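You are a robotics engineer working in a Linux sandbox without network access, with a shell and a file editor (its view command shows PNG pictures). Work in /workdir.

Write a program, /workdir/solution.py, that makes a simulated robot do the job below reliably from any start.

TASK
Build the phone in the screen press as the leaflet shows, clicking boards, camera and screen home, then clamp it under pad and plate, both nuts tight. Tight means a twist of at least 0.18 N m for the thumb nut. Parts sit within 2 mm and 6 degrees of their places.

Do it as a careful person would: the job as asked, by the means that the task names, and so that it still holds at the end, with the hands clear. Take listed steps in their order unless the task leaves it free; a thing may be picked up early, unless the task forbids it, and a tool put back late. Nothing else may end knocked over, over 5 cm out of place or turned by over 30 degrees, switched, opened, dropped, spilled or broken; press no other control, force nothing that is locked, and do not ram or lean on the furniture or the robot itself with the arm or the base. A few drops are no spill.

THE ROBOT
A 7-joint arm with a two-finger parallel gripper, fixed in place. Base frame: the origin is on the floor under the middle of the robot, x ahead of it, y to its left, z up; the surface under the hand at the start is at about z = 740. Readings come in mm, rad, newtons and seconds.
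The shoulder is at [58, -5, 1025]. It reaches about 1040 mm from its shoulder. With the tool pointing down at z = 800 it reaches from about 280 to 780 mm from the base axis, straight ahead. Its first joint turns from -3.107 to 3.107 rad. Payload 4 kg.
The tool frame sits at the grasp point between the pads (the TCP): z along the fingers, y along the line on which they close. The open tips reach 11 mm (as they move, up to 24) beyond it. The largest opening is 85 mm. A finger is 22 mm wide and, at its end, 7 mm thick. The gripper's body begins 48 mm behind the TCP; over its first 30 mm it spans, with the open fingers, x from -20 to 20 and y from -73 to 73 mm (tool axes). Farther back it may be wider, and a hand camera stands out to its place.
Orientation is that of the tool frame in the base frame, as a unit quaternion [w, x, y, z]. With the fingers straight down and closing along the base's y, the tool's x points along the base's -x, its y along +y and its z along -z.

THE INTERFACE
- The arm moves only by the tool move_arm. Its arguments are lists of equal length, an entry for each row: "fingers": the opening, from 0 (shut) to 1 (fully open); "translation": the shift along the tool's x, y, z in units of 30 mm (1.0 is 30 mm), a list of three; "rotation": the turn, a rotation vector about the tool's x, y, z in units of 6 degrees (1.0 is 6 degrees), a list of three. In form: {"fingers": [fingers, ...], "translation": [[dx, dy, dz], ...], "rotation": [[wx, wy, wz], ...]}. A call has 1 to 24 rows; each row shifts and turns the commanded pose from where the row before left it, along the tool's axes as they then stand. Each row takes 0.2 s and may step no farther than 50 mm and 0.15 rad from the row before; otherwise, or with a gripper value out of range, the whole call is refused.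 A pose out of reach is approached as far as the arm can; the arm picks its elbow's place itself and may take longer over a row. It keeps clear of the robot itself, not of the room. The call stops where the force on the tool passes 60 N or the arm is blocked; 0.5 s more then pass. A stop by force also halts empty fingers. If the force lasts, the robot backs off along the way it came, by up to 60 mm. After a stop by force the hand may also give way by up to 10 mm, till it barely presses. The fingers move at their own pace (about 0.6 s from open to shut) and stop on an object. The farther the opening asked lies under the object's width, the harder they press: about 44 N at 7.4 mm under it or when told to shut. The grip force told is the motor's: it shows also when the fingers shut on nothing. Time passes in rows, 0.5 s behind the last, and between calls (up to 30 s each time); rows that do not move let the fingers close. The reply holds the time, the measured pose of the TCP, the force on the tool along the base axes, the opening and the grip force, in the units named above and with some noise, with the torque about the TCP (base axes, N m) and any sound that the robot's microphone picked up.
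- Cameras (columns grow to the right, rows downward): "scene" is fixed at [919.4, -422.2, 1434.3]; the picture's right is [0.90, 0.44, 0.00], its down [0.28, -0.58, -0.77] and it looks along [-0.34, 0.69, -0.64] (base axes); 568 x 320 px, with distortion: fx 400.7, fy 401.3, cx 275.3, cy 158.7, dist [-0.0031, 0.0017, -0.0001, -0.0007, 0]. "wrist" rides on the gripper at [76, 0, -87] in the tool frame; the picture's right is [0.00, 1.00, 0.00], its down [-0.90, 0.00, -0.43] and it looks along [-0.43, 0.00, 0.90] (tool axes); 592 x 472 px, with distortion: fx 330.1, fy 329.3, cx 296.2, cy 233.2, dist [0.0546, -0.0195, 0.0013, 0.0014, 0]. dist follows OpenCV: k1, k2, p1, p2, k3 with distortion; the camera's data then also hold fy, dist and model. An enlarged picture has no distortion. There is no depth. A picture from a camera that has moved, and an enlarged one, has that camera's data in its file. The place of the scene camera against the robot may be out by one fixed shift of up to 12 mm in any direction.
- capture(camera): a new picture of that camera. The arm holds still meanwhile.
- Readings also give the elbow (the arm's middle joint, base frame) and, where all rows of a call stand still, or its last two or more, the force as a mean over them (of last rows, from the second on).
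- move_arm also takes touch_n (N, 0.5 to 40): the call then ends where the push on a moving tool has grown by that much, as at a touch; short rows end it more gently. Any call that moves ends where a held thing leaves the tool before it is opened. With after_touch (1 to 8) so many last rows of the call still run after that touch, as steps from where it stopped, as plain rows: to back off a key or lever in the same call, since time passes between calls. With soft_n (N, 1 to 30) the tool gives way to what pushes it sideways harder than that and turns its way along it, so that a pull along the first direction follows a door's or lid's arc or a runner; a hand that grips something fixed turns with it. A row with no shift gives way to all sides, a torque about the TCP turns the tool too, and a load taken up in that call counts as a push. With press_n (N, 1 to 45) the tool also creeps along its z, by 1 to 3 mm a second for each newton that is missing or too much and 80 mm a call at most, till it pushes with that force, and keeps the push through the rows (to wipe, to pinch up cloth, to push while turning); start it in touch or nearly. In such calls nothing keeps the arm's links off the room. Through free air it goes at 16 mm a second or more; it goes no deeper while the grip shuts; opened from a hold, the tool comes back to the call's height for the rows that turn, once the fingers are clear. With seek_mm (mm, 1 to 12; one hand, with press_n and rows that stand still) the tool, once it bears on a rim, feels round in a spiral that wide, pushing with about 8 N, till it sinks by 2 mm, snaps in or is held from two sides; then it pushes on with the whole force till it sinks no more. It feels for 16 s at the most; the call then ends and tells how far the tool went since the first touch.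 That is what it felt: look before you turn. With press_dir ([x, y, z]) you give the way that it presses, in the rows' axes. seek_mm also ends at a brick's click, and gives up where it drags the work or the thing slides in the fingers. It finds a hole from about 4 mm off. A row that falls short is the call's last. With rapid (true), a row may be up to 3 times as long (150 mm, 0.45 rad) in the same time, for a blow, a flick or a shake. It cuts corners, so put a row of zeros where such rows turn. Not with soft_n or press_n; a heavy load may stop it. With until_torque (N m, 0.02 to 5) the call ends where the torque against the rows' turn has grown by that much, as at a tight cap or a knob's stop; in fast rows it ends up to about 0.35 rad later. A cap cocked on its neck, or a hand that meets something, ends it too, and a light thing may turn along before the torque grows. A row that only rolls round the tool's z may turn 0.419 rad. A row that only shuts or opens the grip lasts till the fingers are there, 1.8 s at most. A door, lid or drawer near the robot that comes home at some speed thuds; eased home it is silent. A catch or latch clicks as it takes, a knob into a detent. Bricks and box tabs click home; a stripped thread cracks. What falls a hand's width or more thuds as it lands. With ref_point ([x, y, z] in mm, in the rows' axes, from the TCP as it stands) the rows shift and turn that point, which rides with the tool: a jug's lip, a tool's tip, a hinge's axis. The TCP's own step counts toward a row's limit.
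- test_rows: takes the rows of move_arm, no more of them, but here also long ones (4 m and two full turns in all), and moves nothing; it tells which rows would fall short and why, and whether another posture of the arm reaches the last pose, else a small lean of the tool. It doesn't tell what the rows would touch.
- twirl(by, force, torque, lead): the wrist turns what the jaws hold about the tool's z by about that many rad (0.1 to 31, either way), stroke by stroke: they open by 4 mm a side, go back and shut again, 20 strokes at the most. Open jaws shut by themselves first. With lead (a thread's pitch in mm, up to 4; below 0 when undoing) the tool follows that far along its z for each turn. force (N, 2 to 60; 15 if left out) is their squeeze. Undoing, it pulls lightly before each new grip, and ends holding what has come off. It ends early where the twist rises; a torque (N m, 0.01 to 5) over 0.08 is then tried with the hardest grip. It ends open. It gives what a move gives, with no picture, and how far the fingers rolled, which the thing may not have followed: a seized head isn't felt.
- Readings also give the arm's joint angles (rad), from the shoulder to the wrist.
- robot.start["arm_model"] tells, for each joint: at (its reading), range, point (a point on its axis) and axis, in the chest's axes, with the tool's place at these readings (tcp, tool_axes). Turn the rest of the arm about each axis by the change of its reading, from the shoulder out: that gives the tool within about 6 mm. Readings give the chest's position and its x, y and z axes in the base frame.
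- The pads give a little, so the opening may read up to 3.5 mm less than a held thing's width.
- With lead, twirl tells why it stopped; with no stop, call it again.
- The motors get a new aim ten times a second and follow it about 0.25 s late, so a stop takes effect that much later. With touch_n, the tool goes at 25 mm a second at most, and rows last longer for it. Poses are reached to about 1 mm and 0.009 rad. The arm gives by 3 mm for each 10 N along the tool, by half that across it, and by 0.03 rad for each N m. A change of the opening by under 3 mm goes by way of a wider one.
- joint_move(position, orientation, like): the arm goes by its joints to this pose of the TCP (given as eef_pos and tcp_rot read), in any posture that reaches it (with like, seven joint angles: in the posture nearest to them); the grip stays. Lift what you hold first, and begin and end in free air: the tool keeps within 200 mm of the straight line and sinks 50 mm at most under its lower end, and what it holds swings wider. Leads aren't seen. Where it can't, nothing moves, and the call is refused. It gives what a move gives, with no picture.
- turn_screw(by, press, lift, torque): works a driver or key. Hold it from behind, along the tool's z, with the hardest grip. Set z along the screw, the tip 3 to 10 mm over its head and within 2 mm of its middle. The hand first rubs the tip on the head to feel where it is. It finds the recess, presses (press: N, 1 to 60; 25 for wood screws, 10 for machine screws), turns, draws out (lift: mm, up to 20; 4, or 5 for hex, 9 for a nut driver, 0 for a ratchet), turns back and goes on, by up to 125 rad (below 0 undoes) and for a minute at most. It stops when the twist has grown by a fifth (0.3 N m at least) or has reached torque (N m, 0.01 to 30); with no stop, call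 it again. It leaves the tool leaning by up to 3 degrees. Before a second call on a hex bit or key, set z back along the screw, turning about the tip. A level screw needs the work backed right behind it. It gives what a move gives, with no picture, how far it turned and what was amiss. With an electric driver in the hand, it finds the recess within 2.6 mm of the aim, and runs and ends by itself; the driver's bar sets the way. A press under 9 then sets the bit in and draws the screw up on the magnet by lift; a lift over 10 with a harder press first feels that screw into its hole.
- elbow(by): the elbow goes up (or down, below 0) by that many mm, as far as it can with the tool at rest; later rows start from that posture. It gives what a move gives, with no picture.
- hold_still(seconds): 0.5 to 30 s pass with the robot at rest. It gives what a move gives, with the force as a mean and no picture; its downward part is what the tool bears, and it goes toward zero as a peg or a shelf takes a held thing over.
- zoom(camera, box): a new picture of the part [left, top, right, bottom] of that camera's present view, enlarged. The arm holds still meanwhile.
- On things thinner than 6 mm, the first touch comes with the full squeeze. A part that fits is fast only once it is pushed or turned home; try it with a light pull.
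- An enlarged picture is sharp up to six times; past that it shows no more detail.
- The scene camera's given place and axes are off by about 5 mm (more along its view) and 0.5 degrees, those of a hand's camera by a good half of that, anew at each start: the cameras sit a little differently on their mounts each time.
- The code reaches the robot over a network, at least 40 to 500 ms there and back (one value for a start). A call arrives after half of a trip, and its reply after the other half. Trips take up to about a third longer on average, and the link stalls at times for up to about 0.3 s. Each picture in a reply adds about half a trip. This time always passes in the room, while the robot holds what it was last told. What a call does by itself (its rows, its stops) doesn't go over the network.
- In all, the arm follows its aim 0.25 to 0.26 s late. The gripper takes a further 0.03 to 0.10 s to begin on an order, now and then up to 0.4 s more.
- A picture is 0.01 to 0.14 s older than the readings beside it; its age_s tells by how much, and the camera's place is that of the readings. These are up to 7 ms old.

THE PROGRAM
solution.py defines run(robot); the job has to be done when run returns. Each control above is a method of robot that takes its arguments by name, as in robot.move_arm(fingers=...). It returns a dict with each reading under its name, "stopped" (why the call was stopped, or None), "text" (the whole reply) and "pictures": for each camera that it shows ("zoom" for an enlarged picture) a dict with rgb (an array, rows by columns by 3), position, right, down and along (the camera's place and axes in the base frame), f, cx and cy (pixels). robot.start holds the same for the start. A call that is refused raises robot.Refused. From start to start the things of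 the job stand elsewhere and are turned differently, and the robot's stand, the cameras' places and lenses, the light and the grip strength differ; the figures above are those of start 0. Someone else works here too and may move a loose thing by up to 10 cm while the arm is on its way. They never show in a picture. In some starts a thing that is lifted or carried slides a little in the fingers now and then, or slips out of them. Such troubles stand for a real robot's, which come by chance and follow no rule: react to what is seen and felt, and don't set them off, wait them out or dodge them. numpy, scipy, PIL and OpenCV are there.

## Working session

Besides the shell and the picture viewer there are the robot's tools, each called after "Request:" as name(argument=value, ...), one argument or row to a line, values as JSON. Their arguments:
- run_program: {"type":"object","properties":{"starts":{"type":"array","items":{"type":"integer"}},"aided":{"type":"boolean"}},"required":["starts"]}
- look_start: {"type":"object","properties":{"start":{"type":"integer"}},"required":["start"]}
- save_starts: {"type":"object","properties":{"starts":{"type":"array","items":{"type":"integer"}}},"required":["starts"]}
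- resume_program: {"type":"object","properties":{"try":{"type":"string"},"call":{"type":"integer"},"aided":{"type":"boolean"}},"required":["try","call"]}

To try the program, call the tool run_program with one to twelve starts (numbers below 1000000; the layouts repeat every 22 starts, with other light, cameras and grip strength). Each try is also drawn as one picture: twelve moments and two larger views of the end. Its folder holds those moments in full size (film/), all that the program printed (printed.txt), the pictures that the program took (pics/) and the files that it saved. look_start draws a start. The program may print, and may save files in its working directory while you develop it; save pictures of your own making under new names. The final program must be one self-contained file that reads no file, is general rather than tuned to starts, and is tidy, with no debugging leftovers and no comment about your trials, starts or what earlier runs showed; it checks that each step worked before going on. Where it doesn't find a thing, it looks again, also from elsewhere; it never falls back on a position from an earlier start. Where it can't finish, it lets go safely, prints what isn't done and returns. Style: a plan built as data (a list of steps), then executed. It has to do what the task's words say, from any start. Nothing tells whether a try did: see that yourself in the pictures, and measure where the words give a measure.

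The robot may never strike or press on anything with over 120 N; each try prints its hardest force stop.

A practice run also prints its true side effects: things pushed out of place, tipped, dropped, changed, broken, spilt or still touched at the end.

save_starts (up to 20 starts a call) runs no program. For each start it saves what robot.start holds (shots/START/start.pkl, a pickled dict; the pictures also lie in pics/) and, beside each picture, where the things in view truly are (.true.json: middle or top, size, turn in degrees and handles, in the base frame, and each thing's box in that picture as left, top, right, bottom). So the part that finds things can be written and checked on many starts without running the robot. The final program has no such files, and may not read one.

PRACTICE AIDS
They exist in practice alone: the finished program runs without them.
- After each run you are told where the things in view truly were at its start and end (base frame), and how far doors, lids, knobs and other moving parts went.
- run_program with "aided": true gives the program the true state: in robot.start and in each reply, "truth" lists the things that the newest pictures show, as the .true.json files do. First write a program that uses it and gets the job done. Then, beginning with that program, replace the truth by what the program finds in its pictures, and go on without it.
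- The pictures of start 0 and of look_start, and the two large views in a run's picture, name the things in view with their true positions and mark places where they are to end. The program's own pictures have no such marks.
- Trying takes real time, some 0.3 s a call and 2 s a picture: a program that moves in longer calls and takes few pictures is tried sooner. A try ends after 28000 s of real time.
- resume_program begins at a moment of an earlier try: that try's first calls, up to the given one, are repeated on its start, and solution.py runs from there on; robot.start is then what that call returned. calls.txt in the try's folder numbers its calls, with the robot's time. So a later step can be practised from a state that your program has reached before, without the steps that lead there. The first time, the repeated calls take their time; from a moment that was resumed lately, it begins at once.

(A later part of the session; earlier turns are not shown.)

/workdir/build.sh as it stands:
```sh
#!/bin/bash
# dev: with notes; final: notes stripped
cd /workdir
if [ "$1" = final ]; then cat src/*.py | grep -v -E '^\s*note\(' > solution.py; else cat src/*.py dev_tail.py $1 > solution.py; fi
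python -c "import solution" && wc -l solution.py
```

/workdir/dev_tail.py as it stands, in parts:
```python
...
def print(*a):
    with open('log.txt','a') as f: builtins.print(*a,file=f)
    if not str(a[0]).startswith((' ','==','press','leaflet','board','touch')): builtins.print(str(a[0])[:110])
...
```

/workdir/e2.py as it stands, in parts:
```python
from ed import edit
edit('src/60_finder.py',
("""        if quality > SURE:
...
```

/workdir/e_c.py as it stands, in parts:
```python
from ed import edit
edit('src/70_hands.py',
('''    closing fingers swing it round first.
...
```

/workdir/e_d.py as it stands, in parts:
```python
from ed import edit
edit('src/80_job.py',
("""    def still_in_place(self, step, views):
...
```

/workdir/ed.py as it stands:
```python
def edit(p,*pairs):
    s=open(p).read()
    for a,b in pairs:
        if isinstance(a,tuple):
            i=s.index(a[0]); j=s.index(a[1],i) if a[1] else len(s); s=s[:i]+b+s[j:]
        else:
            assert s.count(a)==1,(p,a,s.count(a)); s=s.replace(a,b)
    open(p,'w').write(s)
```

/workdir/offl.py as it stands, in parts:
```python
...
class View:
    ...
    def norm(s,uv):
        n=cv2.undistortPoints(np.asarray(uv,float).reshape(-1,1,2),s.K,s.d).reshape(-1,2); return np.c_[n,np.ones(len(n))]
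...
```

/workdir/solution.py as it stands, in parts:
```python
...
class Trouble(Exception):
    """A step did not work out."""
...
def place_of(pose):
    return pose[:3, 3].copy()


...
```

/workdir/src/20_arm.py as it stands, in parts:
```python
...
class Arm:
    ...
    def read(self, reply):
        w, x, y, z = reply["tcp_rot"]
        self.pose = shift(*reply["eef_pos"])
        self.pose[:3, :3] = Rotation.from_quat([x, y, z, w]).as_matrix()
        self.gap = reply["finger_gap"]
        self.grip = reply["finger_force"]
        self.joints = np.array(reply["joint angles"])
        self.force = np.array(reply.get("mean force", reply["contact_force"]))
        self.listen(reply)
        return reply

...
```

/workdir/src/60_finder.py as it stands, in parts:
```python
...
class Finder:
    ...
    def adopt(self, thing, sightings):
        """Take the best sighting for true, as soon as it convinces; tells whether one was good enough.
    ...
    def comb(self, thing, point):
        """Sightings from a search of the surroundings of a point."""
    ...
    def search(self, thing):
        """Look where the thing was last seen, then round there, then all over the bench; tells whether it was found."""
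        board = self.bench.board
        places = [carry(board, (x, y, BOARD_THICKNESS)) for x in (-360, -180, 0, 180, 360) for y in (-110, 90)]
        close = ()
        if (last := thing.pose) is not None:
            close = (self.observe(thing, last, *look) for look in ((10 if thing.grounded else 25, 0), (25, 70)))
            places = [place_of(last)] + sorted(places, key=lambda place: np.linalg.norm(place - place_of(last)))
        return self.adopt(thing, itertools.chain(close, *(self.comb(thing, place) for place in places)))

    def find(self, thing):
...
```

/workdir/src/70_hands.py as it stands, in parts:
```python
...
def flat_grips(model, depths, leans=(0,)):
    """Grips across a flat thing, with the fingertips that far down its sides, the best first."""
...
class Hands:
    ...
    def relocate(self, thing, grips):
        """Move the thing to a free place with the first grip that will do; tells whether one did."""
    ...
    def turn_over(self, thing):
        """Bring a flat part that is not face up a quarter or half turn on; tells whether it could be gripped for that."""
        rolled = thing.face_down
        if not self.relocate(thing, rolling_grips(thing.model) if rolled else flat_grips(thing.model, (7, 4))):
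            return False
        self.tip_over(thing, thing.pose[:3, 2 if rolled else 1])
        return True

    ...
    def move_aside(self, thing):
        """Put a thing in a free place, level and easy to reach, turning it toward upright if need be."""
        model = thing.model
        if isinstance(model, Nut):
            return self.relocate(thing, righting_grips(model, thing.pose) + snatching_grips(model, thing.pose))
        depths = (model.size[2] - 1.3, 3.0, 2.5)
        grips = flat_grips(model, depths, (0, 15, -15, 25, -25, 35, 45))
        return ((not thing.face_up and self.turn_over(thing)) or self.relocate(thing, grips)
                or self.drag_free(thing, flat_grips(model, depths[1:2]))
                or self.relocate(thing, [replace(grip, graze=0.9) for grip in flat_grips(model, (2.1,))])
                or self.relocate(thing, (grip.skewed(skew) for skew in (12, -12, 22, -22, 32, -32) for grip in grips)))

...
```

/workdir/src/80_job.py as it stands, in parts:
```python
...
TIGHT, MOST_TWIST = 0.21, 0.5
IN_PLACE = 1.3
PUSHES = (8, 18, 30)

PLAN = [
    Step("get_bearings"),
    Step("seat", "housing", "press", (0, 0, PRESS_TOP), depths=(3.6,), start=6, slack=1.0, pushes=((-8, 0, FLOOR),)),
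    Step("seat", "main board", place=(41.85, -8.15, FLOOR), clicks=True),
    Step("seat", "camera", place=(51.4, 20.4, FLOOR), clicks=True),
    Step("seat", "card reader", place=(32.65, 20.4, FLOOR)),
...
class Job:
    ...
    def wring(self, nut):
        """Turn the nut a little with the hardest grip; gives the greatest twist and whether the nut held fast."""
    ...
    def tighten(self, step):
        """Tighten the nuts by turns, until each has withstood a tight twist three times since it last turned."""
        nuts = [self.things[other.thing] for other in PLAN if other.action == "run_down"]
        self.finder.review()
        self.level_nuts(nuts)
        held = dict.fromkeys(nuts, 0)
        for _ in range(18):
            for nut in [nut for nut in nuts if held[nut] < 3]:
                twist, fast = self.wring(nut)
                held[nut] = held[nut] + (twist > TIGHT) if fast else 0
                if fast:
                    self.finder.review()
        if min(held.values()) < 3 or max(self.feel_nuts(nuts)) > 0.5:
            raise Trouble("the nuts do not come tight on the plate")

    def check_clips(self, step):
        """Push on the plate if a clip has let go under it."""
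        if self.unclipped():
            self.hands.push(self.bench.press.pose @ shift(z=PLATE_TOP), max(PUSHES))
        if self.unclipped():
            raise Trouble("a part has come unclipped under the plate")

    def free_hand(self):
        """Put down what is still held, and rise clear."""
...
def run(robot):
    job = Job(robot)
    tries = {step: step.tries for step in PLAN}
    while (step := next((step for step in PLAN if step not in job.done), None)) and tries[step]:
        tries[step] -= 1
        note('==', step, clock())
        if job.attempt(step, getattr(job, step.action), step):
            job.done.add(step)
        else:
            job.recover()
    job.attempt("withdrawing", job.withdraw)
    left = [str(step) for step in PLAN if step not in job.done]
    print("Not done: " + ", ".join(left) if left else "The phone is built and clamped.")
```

```bash
cd /workdir && cat src/50_bench.py | sed -n 1,175p; for d in runs/033_*; do tail -1 $d/printed.txt; done
```

```text
# --------------------------------------------------------------------- bench

NOMINAL_TABLE = 740.0
PRESS_ON_BOARD = shift(0, 40, BOARD_THICKNESS)
EASY_REACH = 720.0


@dataclass(eq=False)
class Thing:
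    """A thing as last seen.

    `model` is the side of it that is up. `grounded`: it lies level on something
    whose height is known. `fitted`: it is in its place. `doubted`: it was missed
    when the hand came for it. `tumbled`: it may have turned over. `missed_at`:
    where it was seen but could not be picked up. `put_at`: where it has been put
    aside.
    """
    name: str
    model: Model
    pose: np.ndarray = None
    grounded: bool = False
    fitted: bool = False
    doubted: bool = False
    tumbled: bool = False
    missed_at: tuple = ()
    put_at: tuple = ()

    @property
    def middle(self):
        return self.model.middle(self.pose)

    @property
    def sides(self):
        """The sides that may be up, its face first."""
        return [MODELS[self.name.rstrip(" 12")], *OTHER_SIDES.get(self.name, ())]

    @property
    def face_up(self):
        return self.model is self.sides[0]

    @property
    def face_down(self):
        return self.model in self.sides[1:2]


class Bench:
    """Where everything was last seen."""

    def __init__(self, names):
        self.things = {name: Thing(name, MODELS[name.rstrip(" 12")]) for name in ("press", *names)}
        self.press = self.things["press"]
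        self.press.fitted = True
        self.board = self.leaflet = None

    def known(self, *without):
        return [thing for thing in self.things.values() if thing.pose is not None and thing not in without]

    def relief(self, *without):
        boxes = [MODELS["board"].top(self.board), self.leaflet]
        boxes += [(self.board @ shift(x, y, BOARD_THICKNESS + height), half) for (x, y), half, height in BLOCKS.values()]
        if self.press not in without:
            boxes += [top_box(self.press.pose, xs, ys, BRACKET_TOP) for xs, ys in BRACKETS]
            boxes += [(self.press.pose @ shift(side * STUD_X, 0, STUD_TOP), (4, 4)) for side in (1, -1)]
        return Relief(self.board[2, 3], boxes + [box for thing in self.known(*without) for box in thing.model.tops(thing.pose)])

    def higher(self, thing, pose):
        """The things that would hide parts of it, if it lay there."""
        return [other for other in self.known(thing) if other.middle[2] > thing.model.middle(pose)[2] + 1]

    def lying_on(self, thing):
        top = Relief(-math.inf, [thing.model.top(thing.pose)])
        return [other for other in self.known(thing)
                if -4.5 < top.clearance(carry(other.pose, other.model.hull(4)), -0.5) < 8]

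    def pile_on(self, thing):
        """The loose things that lie on it or on one another there, the topmost first."""
        pile = [thing]
        for lower in pile:
            pile += [other for other in self.lying_on(lower) if not other.fitted and other not in pile]
        return pile[:0:-1]

    def near(self, thing, margin):
        """The loose things that come that near to it as seen from above, the nearest first."""
        outline = Relief(-math.inf, [thing.model.top(thing.pose)])
        others = [other for other in self.known(thing) if not other.fitted
                  and outline.clearance(carry(other.pose, other.model.hull(4)), margin) < math.inf]
        return sorted(others, key=lambda other: np.linalg.norm(other.middle - thing.middle))

    def free_spots(self, thing):
        """Level poses on the board with room for the thing, the roomy and handy ones first."""
        cell = 4.0
        xs, ys = (np.arange(-half, half + 1, cell) for half in MODELS["board"].size[:2] / 2)
        grid = carry(self.board, corners(xs, ys, [BOARD_THICKNESS]))
        taken = abs(self.relief(thing).heights(grid, cell / 2) - grid[:, 2]) > 0.5
        spots = []
        for yaw, border, penalty in [(yaw, *room) for yaw in (0, 90) for room in ((38, 0), (24, 60), (13, 220), (4, 500))]:
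            size = (thing.model.size[:2] + 2 * border)[::-1 if yaw == 0 else 1]
            blocked = cv2.dilate(taken.reshape(len(xs), -1).astype(np.uint8),
                                 np.ones(tuple(np.ceil(size[::-1] / cell).astype(int) | 1), np.uint8),
                                 borderType=cv2.BORDER_CONSTANT, borderValue=1)
            for point in grid[blocked.ravel() == 0]:
                far = max(np.linalg.norm(flat(point)) - EASY_REACH, 0)
                tried = sum(np.linalg.norm(point - place) < 30 for place in thing.put_at)
                spots.append((penalty + np.linalg.norm(point - thing.middle) + 6 * far + 200 * tried, yaw, point))
        chosen = []
        for _, yaw, point in sorted(spots, key=lambda spot: spot[0]):
            if len(chosen) < 24 and all(yaw != other or np.linalg.norm(point - place) > 25 for other, place in chosen):
                chosen.append((yaw, point))
        return [level_pose(point, yaw_of(self.board) + yaw) for yaw, point in chosen]


class Eyes:
    """Aims the hand camera and takes its pictures."""

    def __init__(self, robot, arm, bench):
        self.robot, self.arm, self.bench = robot, arm, bench
        self.lens = View(robot.start["pictures"]["wrist"])
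        self.camera = inverse(arm.pose) @ self.lens.told
        self.frame = np.array(self.lens.rgb.shape[1::-1])
        self.mount = np.eye(4)
        self.gains = np.ones(3)

    def pixels(self, tool, points):
        self.lens.pose = tool @ self.camera @ self.mount
        return self.lens.project(np.asarray(points, float))

    def snap(self, points=None):
        """A picture, enlarged so that it just holds the points."""
        if points is None:
            reply = self.robot.capture(camera="wrist")
        else:
            pixels = np.clip(self.pixels(self.arm.pose, points), 0, self.frame)
            half = self.frame / 2 * np.clip((np.ptp(pixels, axis=0) / self.frame).max(), 1 / 5, 0.95)
            middle = np.clip((pixels.min(axis=0) + pixels.max(axis=0)) / 2, half, self.frame - half)
            box = np.r_[middle - half, middle + half].astype(int).tolist()
            reply = self.robot.zoom(camera="wrist", box=box)
        view = View(reply["pictures"]["wrist" if points is None else "zoom"], self.mount, self.gains)
        self.arm.listen(reply)
        for box in finger_boxes(self.arm.gap) + [PALM]:
            view.hide(self.arm.pose, box, 0.4)
        return view

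    def tool_for(self, eye, yaw, lean):
        tool = pointing_down(yaw) @ turn(Y, lean)
        return shift(*(eye - carry(tool, place_of(self.camera)))) @ tool

    def overview(self, eye, point):
        """A picture from high above all things, from as near to that place as the arm gets."""
        for pull in range(0, 330, 30):
            nearer = eye - pull * unit(flat(eye))
            sight = unit(point - nearer)
            lean = math.degrees(math.acos(self.camera[2, 2]) - math.acos(-sight[2]))
            tool = self.tool_for(nearer, heading_of(sight), lean)
            if self.arm.reaches(tool, 0):
                break
        self.arm.travel(tool, Relief(NOMINAL_TABLE + LEAFLET[1] - 30, []))
        return self.snap()

    def vantages(self, point, radius, prefer):
        """Two tool poses that show a disc from its left and right, turned as nearly like `prefer` as may be."""
        radius, options = min(radius, 156), []
        for lean, ahead in itertools.product((0, 15, 30, 45, -15), (0.3, 0.0, -0.2, 0.55)):
            offsets = max(2.3 * radius, 170) * np.array([(ahead, 0.36, -1), (ahead, -0.36, -1)])
            tool = self.tool_for(carry(FLIP, offsets[0]), 0, lean)
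            middle, *rim = self.pixels(tool, [(0, 0, 0), *circle(radius, 0, 12)])[:, 1] / self.frame[1]
            cost = 2 * abs(lean) + 90 * (0.3 - ahead) + 999 * (ahead > 0.3) + 600 * max(-min(rim), 0)
            options += [(cost + angle_between(pointing_down(yaw) @ turn(Y, lean), prefer), yaw, lean, offsets)
                        for yaw in yaw_of(prefer @ FLIP) + np.arange(0, 360, 15) if 0.18 < middle < 0.56]
        relief = self.bench.relief()
        hand, margins = hand_points(self.arm.gap)
        for _, yaw, lean, offsets in sorted(options, key=lambda option: option[0]):
            eyes = point + carry(pointing_down(yaw), offsets)
            poses = [self.tool_for(eye, yaw, lean) for eye in eyes]
            sights = np.vstack([np.linspace(point + Z * 12, eye, 30)[6:] for eye in eyes])
            if (all(self.arm.reaches(pose, 10) for pose in poses)
t=1938 calls=1342 pics=220
t=1005 calls=742 pics=205
t=2465 calls=1625 pics=258
t=2012 calls=1323 pics=195
t=2165 calls=1428 pics=226
t=3395 calls=1926 pics=362
t=2489 calls=1546 pics=282
t=2503 calls=1590 pics=293
t=2234 calls=1509 pics=276
t=13684 calls=4521 pics=1784
```

```bash
cd /workdir && cp -r src src_v7 && grep -n "time" dev_tail.py | head -5; cat > e_e.py <<'E'
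from ed import edit
edit('src/20_arm.py',
("""        self.gap = reply["finger_gap"]
""","""        self.time = reply["time"]
        self.gap = reply["finger_gap"]
"""))
edit('src/50_bench.py',
("""    where it was seen but could not be picked up. `put_at`: where it has been put
    aside.
""","""    where it was seen but could not be picked up. `put_at`: where it has been put
    aside. `sought`: how often it has been searched for since it was last seen.
"""),
("""    put_at: tuple = ()
""","""    put_at: tuple = ()
    sought: int = 0
"""))
edit('src/60_finder.py',
('''        """Look where the thing was last seen, then round there, then all over the bench; tells whether it was found."""
''','''        """Look where the thing was last seen, then round there, then all over the bench; tells whether it was found.

        After two such searches in vain, the next few keep near the place where it was lost.
        """
'''),
("""            places = [place_of(last)] + sorted(places, key=lambda place: np.linalg.norm(place - place_of(last)))
        return self.adopt(thing, itertools.chain(close, *(self.comb(thing, place) for place in places)))
""","""            places.sort(key=lambda place: np.linalg.norm(place - place_of(last)))
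            places = [place_of(last)] + (places if thing.sought % 8 < 2 else places[:1])
        found = self.adopt(thing, itertools.chain(close, *(self.comb(thing, place) for place in places)))
        thing.sought = 0 if found else thing.sought + 1
        return found
"""))
edit('src/70_hands.py',
('''        """Put a thing in a free place, level and easy to reach, turning it toward upright if need be."""
''','''        """Put a thing in a free place, level and easy to reach, turning it toward upright if need be.

        A pinch of its very top often fails, so that is tried only now and then.
        """
'''),
("""        return ((not thing.face_up and self.turn_over(thing)) or self.relocate(thing, grips)
""","""        pinches = (replace(grip, graze=0.9) for grip in flat_grips(model, (2.1,)))
        return ((not thing.face_up and self.turn_over(thing)) or self.relocate(thing, grips)
"""),
("""                or self.relocate(thing, [replace(grip, graze=0.9) for grip in flat_grips(model, (2.1,))])
""","""                or (self.arm.dice.random() < 0.4 and self.relocate(thing, pinches))
"""))
edit('src/80_job.py',
("""PUSHES = (8, 18, 30)
""","""PUSHES = (8, 18, 30)
TIME_LIMIT = 7200.0
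"""),
("""    while (step := next((step for step in PLAN if step not in job.done), None)) and tries[step]:
""","""    while (step := next((step for step in PLAN if step not in job.done), None)) and tries[step]:
        if job.arm.time > TIME_LIMIT and tries[step] < step.tries - 1:
            break
"""))
E
python e_e.py && ./build.sh final && python t_fake.py | tail -4 && python -m py_compile solution.py && grep -n "note\|DEV\|truth\|open(\|pickle\|traceback" solution.py; head -32 solution.py; tail -20 solution.py; ./py - <<'E'
import pickle,glob
s=pickle.load(open(sorted(glob.glob('/workdir/shots/*/start.pkl'))[0],'rb')); print(s['time'])
E
```

```text
7:DEV=dict(truth=[],time=0,calls=0,pics=0)
15:    keys=('time','eef_pos','tcp_rot','contact_force','wrist_torque','finger_gap','finger_force','joint angles','elbow','chest','mean force','truth','joints allow')
17:def clock(): return f"t={DEV['time']:.0f} calls={DEV['calls']} pics={DEV['pics']}"
27:            o=getattr(s.r,n)(**k); DEV['calls']+=1; DEV['time']=o.get('time',DEV['time'])
2428 solution.py
undefined set()
unused {'tighten', 'seat', '__str__', '_', 'check_clips', 'run_down', 'run'}
unknown attrs {'DRUMS', 'RIMS'}
"""Build a phone in the screen press and clamp it under pad and plate.

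Lengths are in mm and poses are 4x4 matrices in the base frame. The press, the
job board and every part have their x along the phone, toward its camera end,
their y away from the robot and their origin in the middle of their underside.
"""
import copy
import itertools
import math
import re
from dataclasses import dataclass, replace

import cv2
import numpy as np
from scipy.optimize import least_squares
from scipy.spatial.transform import Rotation


class Trouble(Exception):
    """A step did not work out."""


# ------------------------------------------------------------------ geometry

X, Y, Z = np.eye(3)
inverse = np.linalg.inv


def shift(x=0.0, y=0.0, z=0.0):
    pose = np.eye(4)
    pose[:3, 3] = x, y, z
    return pose
        self.free_hand()
        if self.bench.leaflet is not None:
            self.arm.open_clear(self.bench.relief())
            self.arm.travel(self.bench.board @ shift(0, -90, 230) @ pointing_down(-90), self.bench.relief())


def run(robot):
    job = Job(robot)
    tries = {step: step.tries for step in PLAN}
    while (step := next((step for step in PLAN if step not in job.done), None)) and tries[step]:
        if job.arm.time > TIME_LIMIT and tries[step] < step.tries - 1:
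            break
        tries[step] -= 1
        if job.attempt(step, getattr(job, step.action), step):
            job.done.add(step)
        else:
            job.recover()
    job.attempt("withdrawing", job.withdraw)
    left = [str(step) for step in PLAN if step not in job.done]
    print("Not done: " + ", ".join(left) if left else "The phone is built and clamped.")
0.0
```

```bash
cd /workdir && cat > e_f.py <<'E'
from ed import edit
edit('src/80_job.py',
("""        held = dict.fromkeys(nuts, 0)
""","""        held, twists = dict.fromkeys(nuts, 0), {}
"""),
("""                twist, fast = self.wring(nut)
                held[nut] = held[nut] + (twist > TIGHT) if fast else 0
""","""                twists[nut], fast = self.wring(nut)
                held[nut] = held[nut] + (twists[nut] > TIGHT) if fast else 0
"""),
("""            raise Trouble("the nuts do not come tight on the plate")
""","""            raise Trouble("the nuts do not come tight on the plate")
        print("Tight: " + ", ".join(f"{nut.name} at {twists[nut]:.2f} N m" for nut in nuts))
"""),
("""            raise Trouble("a part has come unclipped under the plate")
""","""            raise Trouble("a part has come unclipped under the plate")
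        print("Clicked home: " + ", ".join(name for name, thing in self.things.items() if thing in self.clicked))
"""))
E
python e_f.py && ./build.sh final && python t_fake.py | tail -3 && python -m py_compile solution.py && sed -n '/def tighten/,/def free_hand/p' solution.py && cp solution.py final_v1.py
```

```text
2430 solution.py
undefined set()
unused {'_', 'seat', '__str__', 'run_down', 'check_clips', 'run', 'tighten'}
unknown attrs {'RIMS', 'DRUMS'}
    def tighten(self, step):
        """Tighten the nuts by turns, until each has withstood a tight twist three times since it last turned."""
        nuts = [self.things[other.thing] for other in PLAN if other.action == "run_down"]
        self.finder.review()
        self.level_nuts(nuts)
        held, twists = dict.fromkeys(nuts, 0), {}
        for _ in range(18):
            for nut in [nut for nut in nuts if held[nut] < 3]:
                twists[nut], fast = self.wring(nut)
                held[nut] = held[nut] + (twists[nut] > TIGHT) if fast else 0
                if fast:
                    self.finder.review()
        if min(held.values()) < 3 or max(self.feel_nuts(nuts)) > 0.5:
            raise Trouble("the nuts do not come tight on the plate")
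        print("Tight: " + ", ".join(f"{nut.name} at {twists[nut]:.2f} N m" for nut in nuts))

    def check_clips(self, step):
        """Push on the plate if a clip has let go under it."""
        if self.unclipped():
            self.hands.push(self.bench.press.pose @ shift(z=PLATE_TOP), max(PUSHES))
        if self.unclipped():
            raise Trouble("a part has come unclipped under the plate")
        print("Clicked home: " + ", ".join(name for name, thing in self.things.items() if thing in self.clicked))

    def free_hand(self):
```

Request:
run_program(
  starts=[10,11,12,13],
  aided=false,
)

```text
start 10: the program ran to its end; ended at 3026 s after 2512 calls; force stops 0; side effects: none; picture: runs/034_start10/film.png
truly, at the start (base frame, mm): phone housing middle [476.0, 500.0, 749.0], turned 135.0 degrees; card reader middle [651.0, 78.0, 756.0], turned -45.0 degrees; loudspeaker middle [636.0, 170.0, 756.0], turned -45.0 degrees; vibration motor middle [672.0, 134.0, 756.0], turned -45.0 degrees; phone battery middle [331.0, 342.0, 750.0], turned -114.0 degrees; foam pad middle [790.0, 98.0, 748.0], turned 47.0 degrees; pressure plate middle [484.0, 251.0, 757.0], turned -45.0 degrees; main board middle [359.0, 242.0, 743.0], turned -113.0 degrees; charging board middle [580.0, 148.0, 756.0], turned -45.0 degrees; selfie camera middle [615.0, 113.0, 756.0], turned -45.0 degrees; new screen middle [404.0, 461.0, 753.0], turned -45.0 degrees; thumb nut middle [920.0, 318.0, 748.0], turned -25.0 degrees; thumb nut middle [711.0, 285.0, 754.0], turned -11.0 degrees; blue job board middle [548.0, 315.0, 746.0], turned -45.0 degrees; screen press middle [576.0, 343.0, 773.0], turned -45.0 degrees
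truly, at the end (base frame, mm): phone housing middle [577.0, 343.0, 769.0], turned -45.0 degrees; foam pad middle [576.0, 343.0, 780.0], turned 135.0 degrees; pressure plate middle [577.0, 343.0, 788.0], turned -45.0 degrees; new screen middle [577.0, 343.0, 774.0], turned -45.0 degrees; thumb nut middle [920.0, 318.0, 748.0], turned -25.0 degrees; thumb nut middle [518.0, 401.0, 802.0], turned -112.0 degrees; blue job board middle [548.0, 315.0, 746.0], turned -45.0 degrees; screen press middle [576.0, 343.0, 773.0], turned -45.0 degrees; screen leaflet middle [720.0, 538.0, 873.0], turned -48.0 degrees
seat (pad): the pad is no longer where it was seen
run down (nut 2): the nut 2 is nowhere to be seen
run down (nut 2): the nut 2 is nowhere to be seen
run down (nut 2): the nut 2 is nowhere to be seen
run down (nut 2): the nut 2 is nowhere to be seen
run down (nut 2): the nut 2 is nowhere to be seen
run down (nut 2): the nut 2 is nowhere to be seen
run down (nut 2): the nut 2 is nowhere to be seen
run down (nut 2): the nut 2 is nowhere to be seen
run down (nut 2): the nut 2 is nowhere to be seen
run down (nut 2): the nut 2 is nowhere to be seen
Not done: run down (nut 2), tighten, check clips

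start 11: the program ran to its end; ended at 62 s after 61 calls; force stops 0; side effects: none; picture: runs/034_start11/film.png
truly, at the start (base frame, mm): phone housing middle [431.0, 629.0, 749.0], turned -45.0 degrees; card reader middle [615.0, 184.0, 756.0], turned -45.0 degrees; loudspeaker middle [601.0, 276.0, 756.0], turned -45.0 degrees; vibration motor middle [636.0, 240.0, 756.0], turned -45.0 degrees; phone battery middle [320.0, 630.0, 755.0], turned 62.0 degrees; foam pad middle [671.0, 131.0, 749.0], turned -171.0 degrees; pressure plate middle [449.0, 357.0, 757.0], turned -45.0 degrees; main board middle [358.0, 336.0, 743.0], turned 141.0 degrees; charging board middle [544.0, 255.0, 756.0], turned -45.0 degrees; selfie camera middle [580.0, 219.0, 756.0], turned -45.0 degrees; new screen middle [369.0, 567.0, 753.0], turned -45.0 degrees; thumb nut middle [549.0, 166.0, 748.0], turned 9.0 degrees; thumb nut middle [802.0, 417.0, 748.0], turned 41.0 degrees
truly, at the end (base frame, mm): phone housing middle [431.0, 629.0, 749.0], turned -45.0 degrees; card reader middle [615.0, 184.0, 756.0], turned -45.0 degrees; loudspeaker middle [601.0, 276.0, 756.0], turned -45.0 degrees; vibration motor middle [636.0, 240.0, 756.0], turned -45.0 degrees; phone battery middle [320.0, 630.0, 755.0], turned 62.0 degrees; foam pad middle [671.0, 131.0, 749.0], turned -171.0 degrees; pressure plate middle [449.0, 357.0, 757.0], turned -45.0 degrees; main board middle [358.0, 336.0, 743.0], turned 141.0 degrees; charging board middle [544.0, 255.0, 756.0], turned -45.0 degrees; selfie camera middle [580.0, 219.0, 756.0], turned -45.0 degrees; new screen middle [369.0, 567.0, 753.0], turned -45.0 degrees; thumb nut middle [549.0, 166.0, 748.0],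 turned 9.0 degrees; thumb nut middle [802.0, 417.0, 748.0], turned 41.0 degrees; blue job board middle [513.0, 421.0, 746.0], turned -45.0 degrees; screen press middle [541.0, 449.0, 773.0], turned -45.0 degrees
get bearings: the arm was stopped on its way: out of reach
get bearings: the arm was stopped on its way: out of reach
get bearings: the arm was stopped on its way: out of reach
get bearings: the arm was stopped on its way: out of reach
get bearings: the arm was stopped on its way: out of reach
get bearings: the arm was stopped on its way: out of reach
get bearings: the arm was stopped on its way: out of reach
get bearings: the arm was stopped on its way: out of reach
get bearings: the arm was stopped on its way: out of reach
get bearings: the arm was stopped on its way: out of reach
Not done: get bearings, seat (housing), seat (main board), seat (camera), seat (card reader), seat (charging board), seat (motor), seat (speaker), seat (battery), seat (screen), seat (pad), seat (plate), run down (nut 1), run down (nut 2), tighten, check clips

start 12: the program ran to its end; ended at 1707 s after 1301 calls; force stops 0; side effects: none; picture: runs/034_start12/film.png
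truly, at the start (base frame, mm): phone housing middle [325.0, 523.0, 749.0], turned -45.0 degrees; card reader middle [509.0, 78.0, 756.0], turned -45.0 degrees; loudspeaker middle [495.0, 170.0, 756.0], turned -45.0 degrees; vibration motor middle [530.0, 134.0, 756.0], turned -45.0 degrees; phone battery middle [160.0, 356.0, 750.0], turned 103.0 degrees; foam pad middle [685.0, 228.0, 750.0], turned -40.0 degrees; pressure plate middle [343.0, 251.0, 757.0], turned -45.0 degrees; main board middle [289.0, 454.0, 758.0], turned -175.0 degrees; charging board middle [438.0, 148.0, 756.0], turned -45.0 degrees; selfie camera middle [474.0, 113.0, 756.0], turned -45.0 degrees; new screen middle [263.0, 461.0, 753.0], turned -45.0 degrees; thumb nut middle [321.0, 161.0, 748.0], turned -169.0 degrees; thumb nut middle [364.0, 95.0, 748.0], turned -85.0 degrees; blue job board middle [407.0, 315.0, 746.0], turned -45.0 degrees; screen press middle [435.0, 343.0, 773.0], turned -45.0 degrees
truly, at the end (base frame, mm): phone housing middle [436.0, 343.0, 769.0], turned -45.0 degrees; foam pad middle [434.0, 344.0, 780.0], turned -45.0 degrees; pressure plate middle [436.0, 343.0, 788.0], turned -45.0 degrees; new screen middle [436.0, 343.0, 773.0], turned -45.0 degrees; thumb nut middle [493.0, 285.0, 800.0], turned 63.0 degrees; thumb nut middle [378.0, 401.0, 800.0], turned 131.0 degrees; blue job board middle [407.0, 315.0, 746.0], turned -45.0 degrees; screen press middle [436.0, 343.0, 773.0], turned -45.0 degrees; screen leaflet middle [602.0, 561.0, 873.0], turned -53.0 degrees
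seat (housing): the arm was stopped on its way: stopped in row 9: the held thing left the tool; the commanded pose is now the measured one
Tight: nut 1 at 0.55 N m, nut 2 at 0.53 N m
Clicked home: main board, screen, charging board, camera
The phone is built and clamped.

start 13: the program ran to its end; ended at 1739 s after 1200 calls; force stops 0; side effects: none; picture: runs/034_start13/film.png
truly, at the start (base frame, mm): phone housing middle [431.0, 488.0, 749.0], turned -45.0 degrees; card reader middle [615.0, 42.0, 756.0], turned -45.0 degrees; loudspeaker middle [601.0, 134.0, 756.0], turned -45.0 degrees; vibration motor middle [636.0, 99.0, 756.0], turned -45.0 degrees; phone battery middle [290.0, 502.0, 748.0], turned -122.0 degrees; foam pad middle [752.0, 139.0, 750.0], turned 64.0 degrees; pressure plate middle [449.0, 216.0, 757.0], turned -45.0 degrees; main board middle [351.0, 545.0, 749.0], turned -106.0 degrees; charging board middle [544.0, 113.0, 756.0], turned -45.0 degrees; selfie camera middle [580.0, 78.0, 756.0], turned -45.0 degrees; new screen middle [369.0, 426.0, 753.0], turned -45.0 degrees; thumb nut middle [550.0, 30.0, 750.0], turned -148.0 degrees; thumb nut middle [628.0, -23.0, 754.0], turned 116.0 degrees
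truly, at the end (base frame, mm): phone housing middle [541.0, 308.0, 769.0], turned -45.0 degrees; foam pad middle [542.0, 308.0, 780.0], turned 135.0 degrees; pressure plate middle [542.0, 308.0, 788.0], turned -45.0 degrees; new screen middle [541.0, 308.0, 773.0], turned -45.0 degrees; thumb nut middle [600.0, 250.0, 800.0], turned 138.0 degrees; thumb nut middle [484.0, 366.0, 800.0], turned 0.0 degrees; blue job board middle [513.0, 279.0, 746.0], turned -45.0 degrees; screen press middle [542.0, 308.0, 773.0], turned -45.0 degrees; screen leaflet middle [657.0, 534.0, 873.0], turned -39.0 degrees
Tight: nut 1 at 0.25 N m, nut 2 at 0.24 N m
Clicked home: main board, screen, charging board, camera
The phone is built and clamped.
```

```bash
cd /workdir && cat runs/034_start11/calls.txt | cut -c1-260 | head -24; ls runs/034_start11/pics | head -30; sed -n '/def vantages/,$p' src/50_bench.py; cat offlib.py | head -60
```

```text
1 1.3 s move_arm
2 1.5 s capture
3 5.9 s move_arm
4 6.2 s capture
5 7.8 s move_arm
6 8.7 s move_arm
7 10.1 s move_arm
8 10.3 s capture
9 11.9 s move_arm
10 12.2 s capture
11 13.4 s move_arm
12 14.9 s move_arm
13 16.4 s move_arm
14 16.7 s capture
15 18.3 s move_arm
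16 18.5 s capture
17 20.0 s move_arm
18 20.9 s move_arm
19 22.3 s move_arm
20 22.5 s capture
21 24.1 s move_arm
22 24.4 s capture
23 25.6 s move_arm
24 26.6 s move_arm
000_scene.json
000_scene.png
000_wrist.json
000_wrist.png
002_scene.json
002_scene.png
004_wrist.json
004_wrist.png
009_scene.json
009_scene.png
011_wrist.json
011_wrist.png
016_scene.json
016_scene.png
018_wrist.json
018_wrist.png
023_scene.json
023_scene.png
025_wrist.json
025_wrist.png
030_scene.json
030_scene.png
032_wrist.json
032_wrist.png
037_scene.json
037_scene.png
039_wrist.json
039_wrist.png
044_scene.json
044_scene.png
    def vantages(self, point, radius, prefer):
        """Two tool poses that show a disc from its left and right, turned as nearly like `prefer` as may be."""
        radius, options = min(radius, 156), []
        for lean, ahead in itertools.product((0, 15, 30, 45, -15), (0.3, 0.0, -0.2, 0.55)):
            offsets = max(2.3 * radius, 170) * np.array([(ahead, 0.36, -1), (ahead, -0.36, -1)])
            tool = self.tool_for(carry(FLIP, offsets[0]), 0, lean)
            middle, *rim = self.pixels(tool, [(0, 0, 0), *circle(radius, 0, 12)])[:, 1] / self.frame[1]
            cost = 2 * abs(lean) + 90 * (0.3 - ahead) + 999 * (ahead > 0.3) + 600 * max(-min(rim), 0)
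            options += [(cost + angle_between(pointing_down(yaw) @ turn(Y, lean), prefer), yaw, lean, offsets)
                        for yaw in yaw_of(prefer @ FLIP) + np.arange(0, 360, 15) if 0.18 < middle < 0.56]
        relief = self.bench.relief()
        hand, margins = hand_points(self.arm.gap)
        for _, yaw, lean, offsets in sorted(options, key=lambda option: option[0]):
            eyes = point + carry(pointing_down(yaw), offsets)
            poses = [self.tool_for(eye, yaw, lean) for eye in eyes]
            sights = np.vstack([np.linspace(point + Z * 12, eye, 30)[6:] for eye in eyes])
            if (all(self.arm.reaches(pose, 10) for pose in poses)
                    and all(relief.clearance(carry(pose, hand), margins + 8) > 10 for pose in poses)
                    and relief.clearance(sights) > 0):
                return sorted(poses, key=lambda pose: np.linalg.norm(place_of(pose) - place_of(self.arm.aim)))
        raise Trouble("there is no place from which to look")

    def look(self, point, radius, aside=0.0):
        """Two enlarged pictures of a disc round the point; `aside` turns the camera from its usual heading."""
        if self.arm.opening < FULL_GAP:
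            self.arm.open_clear(self.bench.relief())
        prefer = pointing_down(yaw_of(self.bench.board) - 90 + aside)
        views = []
        for pose in self.vantages(point, radius, prefer):
            self.arm.travel(pose, self.bench.relief())
            views.append(self.snap(point + circle(radius, 0, 12)))
        return views


import glob,pickle
src=''.join(open(f).read() for f in sorted(glob.glob('/workdir/src/[1-9]*.py')))
exec(compile(src,'src','exec'))
np.set_printoptions(precision=2,suppress=True,linewidth=170)
NAMES={'phone housing':'housing','card reader':'card reader','loudspeaker':'speaker','vibration motor':'motor','phone battery':'battery','foam pad':'pad','pressure plate':'plate','main board':'main board','charging board':'charging board','selfie camera':'camera','new screen':'screen','thumb nut':'nut','screen press':'press','blue job board':'board'}
def note(*a): print(*a)
def mkview(o,mount=np.eye(4),gains=np.ones(3)):
    v=View(list(o['pictures'].values())[0],mount,gains)
    for b in finger_boxes(o['gap'])+[PALM]: v.hide(o['tool'],b,1.5)
    return v
def draw(model,pose,v):
    im=(np.clip(v.rgb,0,1)*255*(0.6+0.4*v.open[...,None])).astype(np.uint8).copy()
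    for f in model.faces:
        if f.edges: cv2.polylines(im,[(v.project(carry(pose,np.c_[f.outline,np.full(len(f.outline),f.z)]))*16).astype(np.int32)],True,(255,0,255),1,cv2.LINE_AA,4)
    return im
def save(n,im): cv2.imwrite(n,im[...,::-1])
def desc(model,pose): return f"{model.middle(pose)} yaw {swing_and_yaw(pose)[1]:.1f} tilt {tilt_of(pose):.1f}"
def edge_report(model,items,window=1.3,prior=1.0,minn=6):
    """items: (pose, view). per model edge: offset along the normal and height, for far and near sides"""
    E=model.edges; acc={}
    for pose,v in items:
        t=trace_edges(model,pose,v,window)
        if not t: continue
        n=t['plane']@pose[:3,:3]
        for k,i in enumerate(t['index']):
            f=model.faces[int(E['face'][i])]
            nn=E['normal'][i]
            key=(int(E['face'][i]),(float(round(nn[0],1))+0,float(round(nn[1],1))+0) if len(f.outline)<=8 and len(f.outline)!=8 or f.outline.shape[0]==8 and max(abs(nn))>.99 else 'r',bool(t['facing'][k]))
            acc.setdefault(key,[]).append((n[k]@nn,n[k][2],t['miss'][k],t['weight'][k],E['point'][i]@nn))
    for key in sorted(acc,key=str):
        a=np.array(acc[key])
        if a[:,3].sum()<minn: continue
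        st=robust_step(a[:,:2],a[:,2],a[:,3],0.25,np.array([.1,1/prior**2]),np.zeros(2))
        r=a[:,2]+a[:,:2]@st
        slope=a[:,1]/a[:,0]
        print(f"face {key[0]:2d} n {str(key[1]):12s} {'near' if key[2] else 'far ':4s} at {np.median(a[:,4]):7.2f} out {st[0]:5.2f} dz {st[1]:5.2f} n {a[:,3].sum():5.0f} mad {np.median(abs(r)):.2f} slope {slope.min():.2f}..{slope.max():.2f}")
def views005():
    L=pickle.load(open('runs/005_start0/log.pkl','rb')); c=np.load('corr0.npy'); out=[]
    for o in L:
        p,R=o['tool']; T=shift(*p); T[:3,:3]=R; o['tool']=T; o['gap']=85.6
        out.append(mkview(o,shift(*c[:3])@spin(c[3:])))
    return out

def load010(s):
    L,truth,st=pickle.load(open(f'runs/010_start{s}/log.pkl','rb'))
    gains=white_balance([mkview(o) for o in L if o['tag']=='screen press'])
    vs=[mkview(o,gains=gains) for o in L if o['tag']=='screen press']
    t=[t for t in truth if t['name']=='screen press'][0]
    pose,mount=calibrate(MODELS['press'],shift(t['centre'][0],t['centre'][1],746)@turn(Z,-45),vs)
    return L,truth,st,pose,mount,gains
def load017(s):
    L,truth,st=pickle.load(open(f'runs/017_start{s}/log.pkl','rb'))
    gains=white_balance([mkview(o) for o in L])
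    return [mkview(o,gains=gains) for o in L],truth,st

import json,os
from PIL import Image
def load_pic(path):
    d=json.load(open(path[:-4]+'.json')); d['rgb']=np.array(Image.open(path).convert('RGB')); return d
def camera_offset(s):
```

View /workdir/runs/034_start10/film.png

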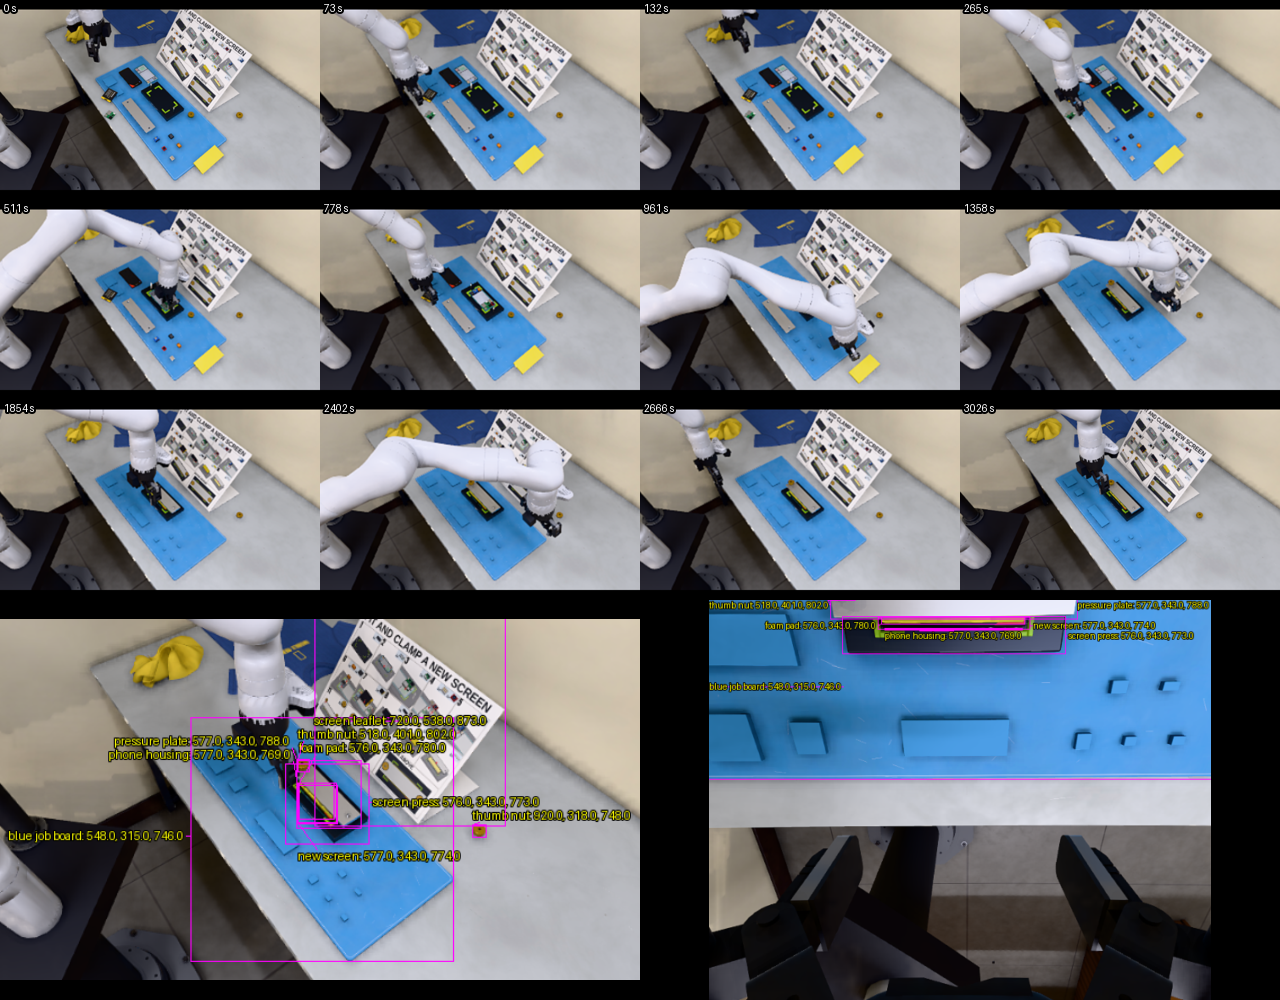

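Request:
save_starts(
  starts=[10,11,14,15,16,17,18,19,20,21],
)

```text
shots/10: start.pkl, pics/000_scene.true.json, pics/000_wrist.true.json
shots/11: start.pkl, pics/000_scene.true.json, pics/000_wrist.true.json
shots/14: start.pkl, pics/000_scene.true.json, pics/000_wrist.true.json
shots/15: start.pkl, pics/000_scene.true.json, pics/000_wrist.true.json
shots/16: start.pkl, pics/000_scene.true.json, pics/000_wrist.true.json
shots/17: start.pkl, pics/000_scene.true.json, pics/000_wrist.true.json
shots/18: start.pkl, pics/000_scene.true.json, pics/000_wrist.true.json
shots/19: start.pkl, pics/000_scene.true.json, pics/000_wrist.true.json
shots/20: start.pkl, pics/000_scene.true.json, pics/000_wrist.true.json
shots/21: start.pkl, pics/000_scene.true.json, pics/000_wrist.true.json
```

```bash
cd /workdir && cat runs/034_start11/pics/004_wrist.json | head -c 600; echo; cat runs/034_start11/pics/011_wrist.json | head -c 600; echo; sed -n '60,$p' offlib.py; ls runs/034_start10/pics | wc -l; ls runs/034_start12/pics | wc -l; ls shots/10 shots/10/pics; head -c 900 shots/10/pics/000_scene.true.json; sed -n '/^def leaning_sheet/,/^def /p' src/40_vision.py
```

```text
{"position": [481.6, 314.2, 1201.2], "right": [0.9398, 0.3416, -0.0011], "down": [0.3109, -0.8538, 0.4176], "along": [0.1417, -0.3929, -0.9086], "f": 330.1, "cx": 296.2, "cy": 233.2, "fy": 329.3, "dist": [0.0546, -0.0195, 0.0013, 0.0014, 0], "model": "radial", "age_s": 0.114}
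{"position": [482.5, 313.2, 1199.4], "right": [0.9419, 0.3358, -0.0026], "down": [0.3066, -0.8567, 0.4146], "along": [0.137, -0.3913, -0.91], "f": 330.1, "cx": 296.2, "cy": 233.2, "fy": 329.3, "dist": [0.0546, -0.0195, 0.0013, 0.0014, 0], "model": "radial", "age_s": 0.111}
def camera_offset(s):
    st=pickle.load(open(f'/workdir/shots/{s}/start.pkl','rb')); w,x,y,z=st['tcp_rot']
    T=shift(*st['eef_pos']); T[:3,:3]=Rotation.from_quat([x,y,z,w]).as_matrix()
    return inverse(T)@View(st['pictures']['wrist']).told
def run_view(path,cam,mount=np.eye(4),gains=np.ones(3),gap=85.6):
    v=View(load_pic(path),mount,gains); v.tool=v.told@inverse(cam); v.path=path
    for b in finger_boxes(gap)+[PALM]: v.hide(v.tool,b,0.4)
    return v
def truth_pose(t,model):
    return level_pose(np.array(t['centre'])-Z*model.size[2]/2,t['yaw'])
def first_phase(run,s):
    """calibration views, press z, and (name, pair of paths) for the first looks"""
    d=f'/workdir/runs/{run}_start{s}'; cam=camera_offset(s)
    L=open(d+'/printed.txt').read().split('== seat')[0].split('\n')
    zs=sorted(glob.glob(d+'/pics/*_zoom.png'),key=lambda p:int(os.path.basename(p).split('_')[0]))
    ws=sorted(glob.glob(d+'/pics/*_wrist.png'),key=lambda p:int(os.path.basename(p).split('_')[0]))
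    gains=white_balance([View(load_pic(p)) for p in ws[-7:]])
    P=[l for l in L if l.startswith('press [')]; f=lambda l:[float(x) for x in re.findall(r'-?\d+\.\d*',l)]
    p0=f(P[0]); p1=f(P[1])
    looks=[re.match(r'  look (.*) q ',l)[1] for l in L if l.startswith('  look')]
    return dict(cam=cam,gains=gains,calib=zs[:6],press0=level_pose((p0[0],p0[1],p1[2]),p0[3]),line=P[1],
                looks=[(n,zs[6+2*k:8+2*k]) for k,n in enumerate(looks)],truth=pickle.load(open(f'/workdir/runs/017_start{s}/log.pkl','rb'))[1])
RUNS=[('018',4),('018',0),('018',2)]+[('019',s) for s in (1,2,3,5,6,7,8,9)]+[('020',s) for s in (0,3,4,6,7,8)]
def look_cases():
    """(run,start,name,paths,cam,mount,gains,truth item, all truth)"""
    if os.path.exists('/workdir/cases.pkl'): return pickle.load(open('/workdir/cases.pkl','rb'))
    out=[]
    for run,s in RUNS:
        d=first_phase(run,s); views=[run_view(p,d['cam'],np.eye(4),d['gains']) for p in d['calib']]
        pose,mount=calibrate(MODELS['press'],d['press0'],views)
        for name,paths in d['looks']:
            vs=[run_view(p,d['cam'],mount,d['gains']) for p in paths]
            c=crossing([v.eye for v in vs],[v.rays(np.array(v.raw.shape[1::-1])/2)[0] for v in vs])
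            T=[t for t in d['truth'] if NAMES.get(t['name'])==name.rstrip(' 12')]
            if not T: continue
            t=min(T,key=lambda t:np.linalg.norm(c-t['centre']))
            if np.linalg.norm((c-t['centre'])[:2])<20: out.append((run,s,name.rstrip(' 12'),paths,d['cam'],mount,d['gains'],t,c))
    pickle.dump(out,open('/workdir/cases.pkl','wb')); return out
def indexed(run,s):
    """log lines with their zoom pictures"""
    d=f'/workdir/runs/{run}_start{s}'
    zs=sorted(glob.glob(d+'/pics/*_zoom.png'),key=lambda p:int(os.path.basename(p).split('_')[0]))
    k=6; out=[]; step=None
    for l in open(d+('/log.txt' if os.path.exists(d+'/log.txt') else '/printed.txt')):
        if l.startswith('=='): step=l[3:].split(' t=')[0]
        for key,n in (('  look',2),('  pick',1),('   gauge',1),('   base',1),('  review',2),('   nut on stud',2),('  comb',2)):
            if l.startswith(key): out.append((step,l.strip(),zs[k:k+n])); k+=n
    return out,k,len(zs)
_mounts={}
def mount_of(run,s):
    for c in look_cases():
        if c[:2]==(run,s): return c[4:7]
2072
346
shots/10:
pics
start.pkl

shots/10/pics:
000_scene.json
000_scene.png
000_scene.true.json
000_wrist.json
000_wrist.png
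000_wrist.true.json
{"time_s": 0.0, "things": [{"name": "phone housing", "centre": [476.0, 500.0, 749.0], "size": [128.0, 60.0, 5.0], "yaw": 135.0, "tilt": 0, "foot_top_z": [746.0, 751.0], "box": [239, 97, 280, 133]}, {"name": "card reader", "centre": [651.0, 78.0, 756.0], "size": [17.0, 14.0, 5.0], "yaw": -45.0, "tilt": 0, "foot_top_z": [753.0, 758.0], "box": [301, 259, 310, 269]}, {"name": "loudspeaker", "centre": [636.0, 170.0, 756.0], "size": [19.0, 16.0, 5.0], "yaw": -45.0, "tilt": 0, "foot_top_z": [753.0, 758.0], "box": [298, 219, 309, 230]}, {"name": "vibration motor", "centre": [672.0, 134.0, 756.0], "size": [19.0, 12.0, 5.0], "yaw": -45.0, "tilt": 0, "foot_top_z": [753.0, 758.0], "box": [313, 236, 323, 246]}, {"name": "phone battery", "centre": [331.0, 342.0, 750.0], "size": [60.0, 55.0, 5.0], "yaw": -114.0, "tilt": 12, "foot_top_z": [740.0, 760.0], "box": [180, 139, 209, 165]}, {"name": "foam pad"def leaning_sheet(points, table):
    """The leaflet as a box of the relief, wide enough for wherever its edges may be, or None."""
    dice, members = np.random.default_rng(0), np.zeros(0)
    for _ in range(300 if len(points) > 15 else 0):
        a, b, c = dice.choice(points, 3, replace=False)
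        normal = unit(np.cross(b - a, c - a))
        near = points[abs((points - a) @ normal) < 5]
        if 0.15 < abs(normal[2]) < 0.8 and len(near) > len(members):
            members = near
    if len(members) < 15:
        return None
    normal = np.linalg.svd(members - members.mean(axis=0))[2][2]
    normal *= np.sign(normal[2])
    frame = level_pose(members.mean(axis=0), heading_of(normal) + 90) @ spin(X * math.acos(normal[2]))
    left, right = np.percentile(carry(inverse(frame), members)[:, 0], (1, 99))
    width, length = LEAFLET
    foot = (table - frame[2, 3]) / frame[2, 1]
    half_width = max(width - (right - left) / 2, width / 2)
    return frame @ shift((left + right) / 2, foot + length / 2, 4), (half_width, length / 2 + 8)
```

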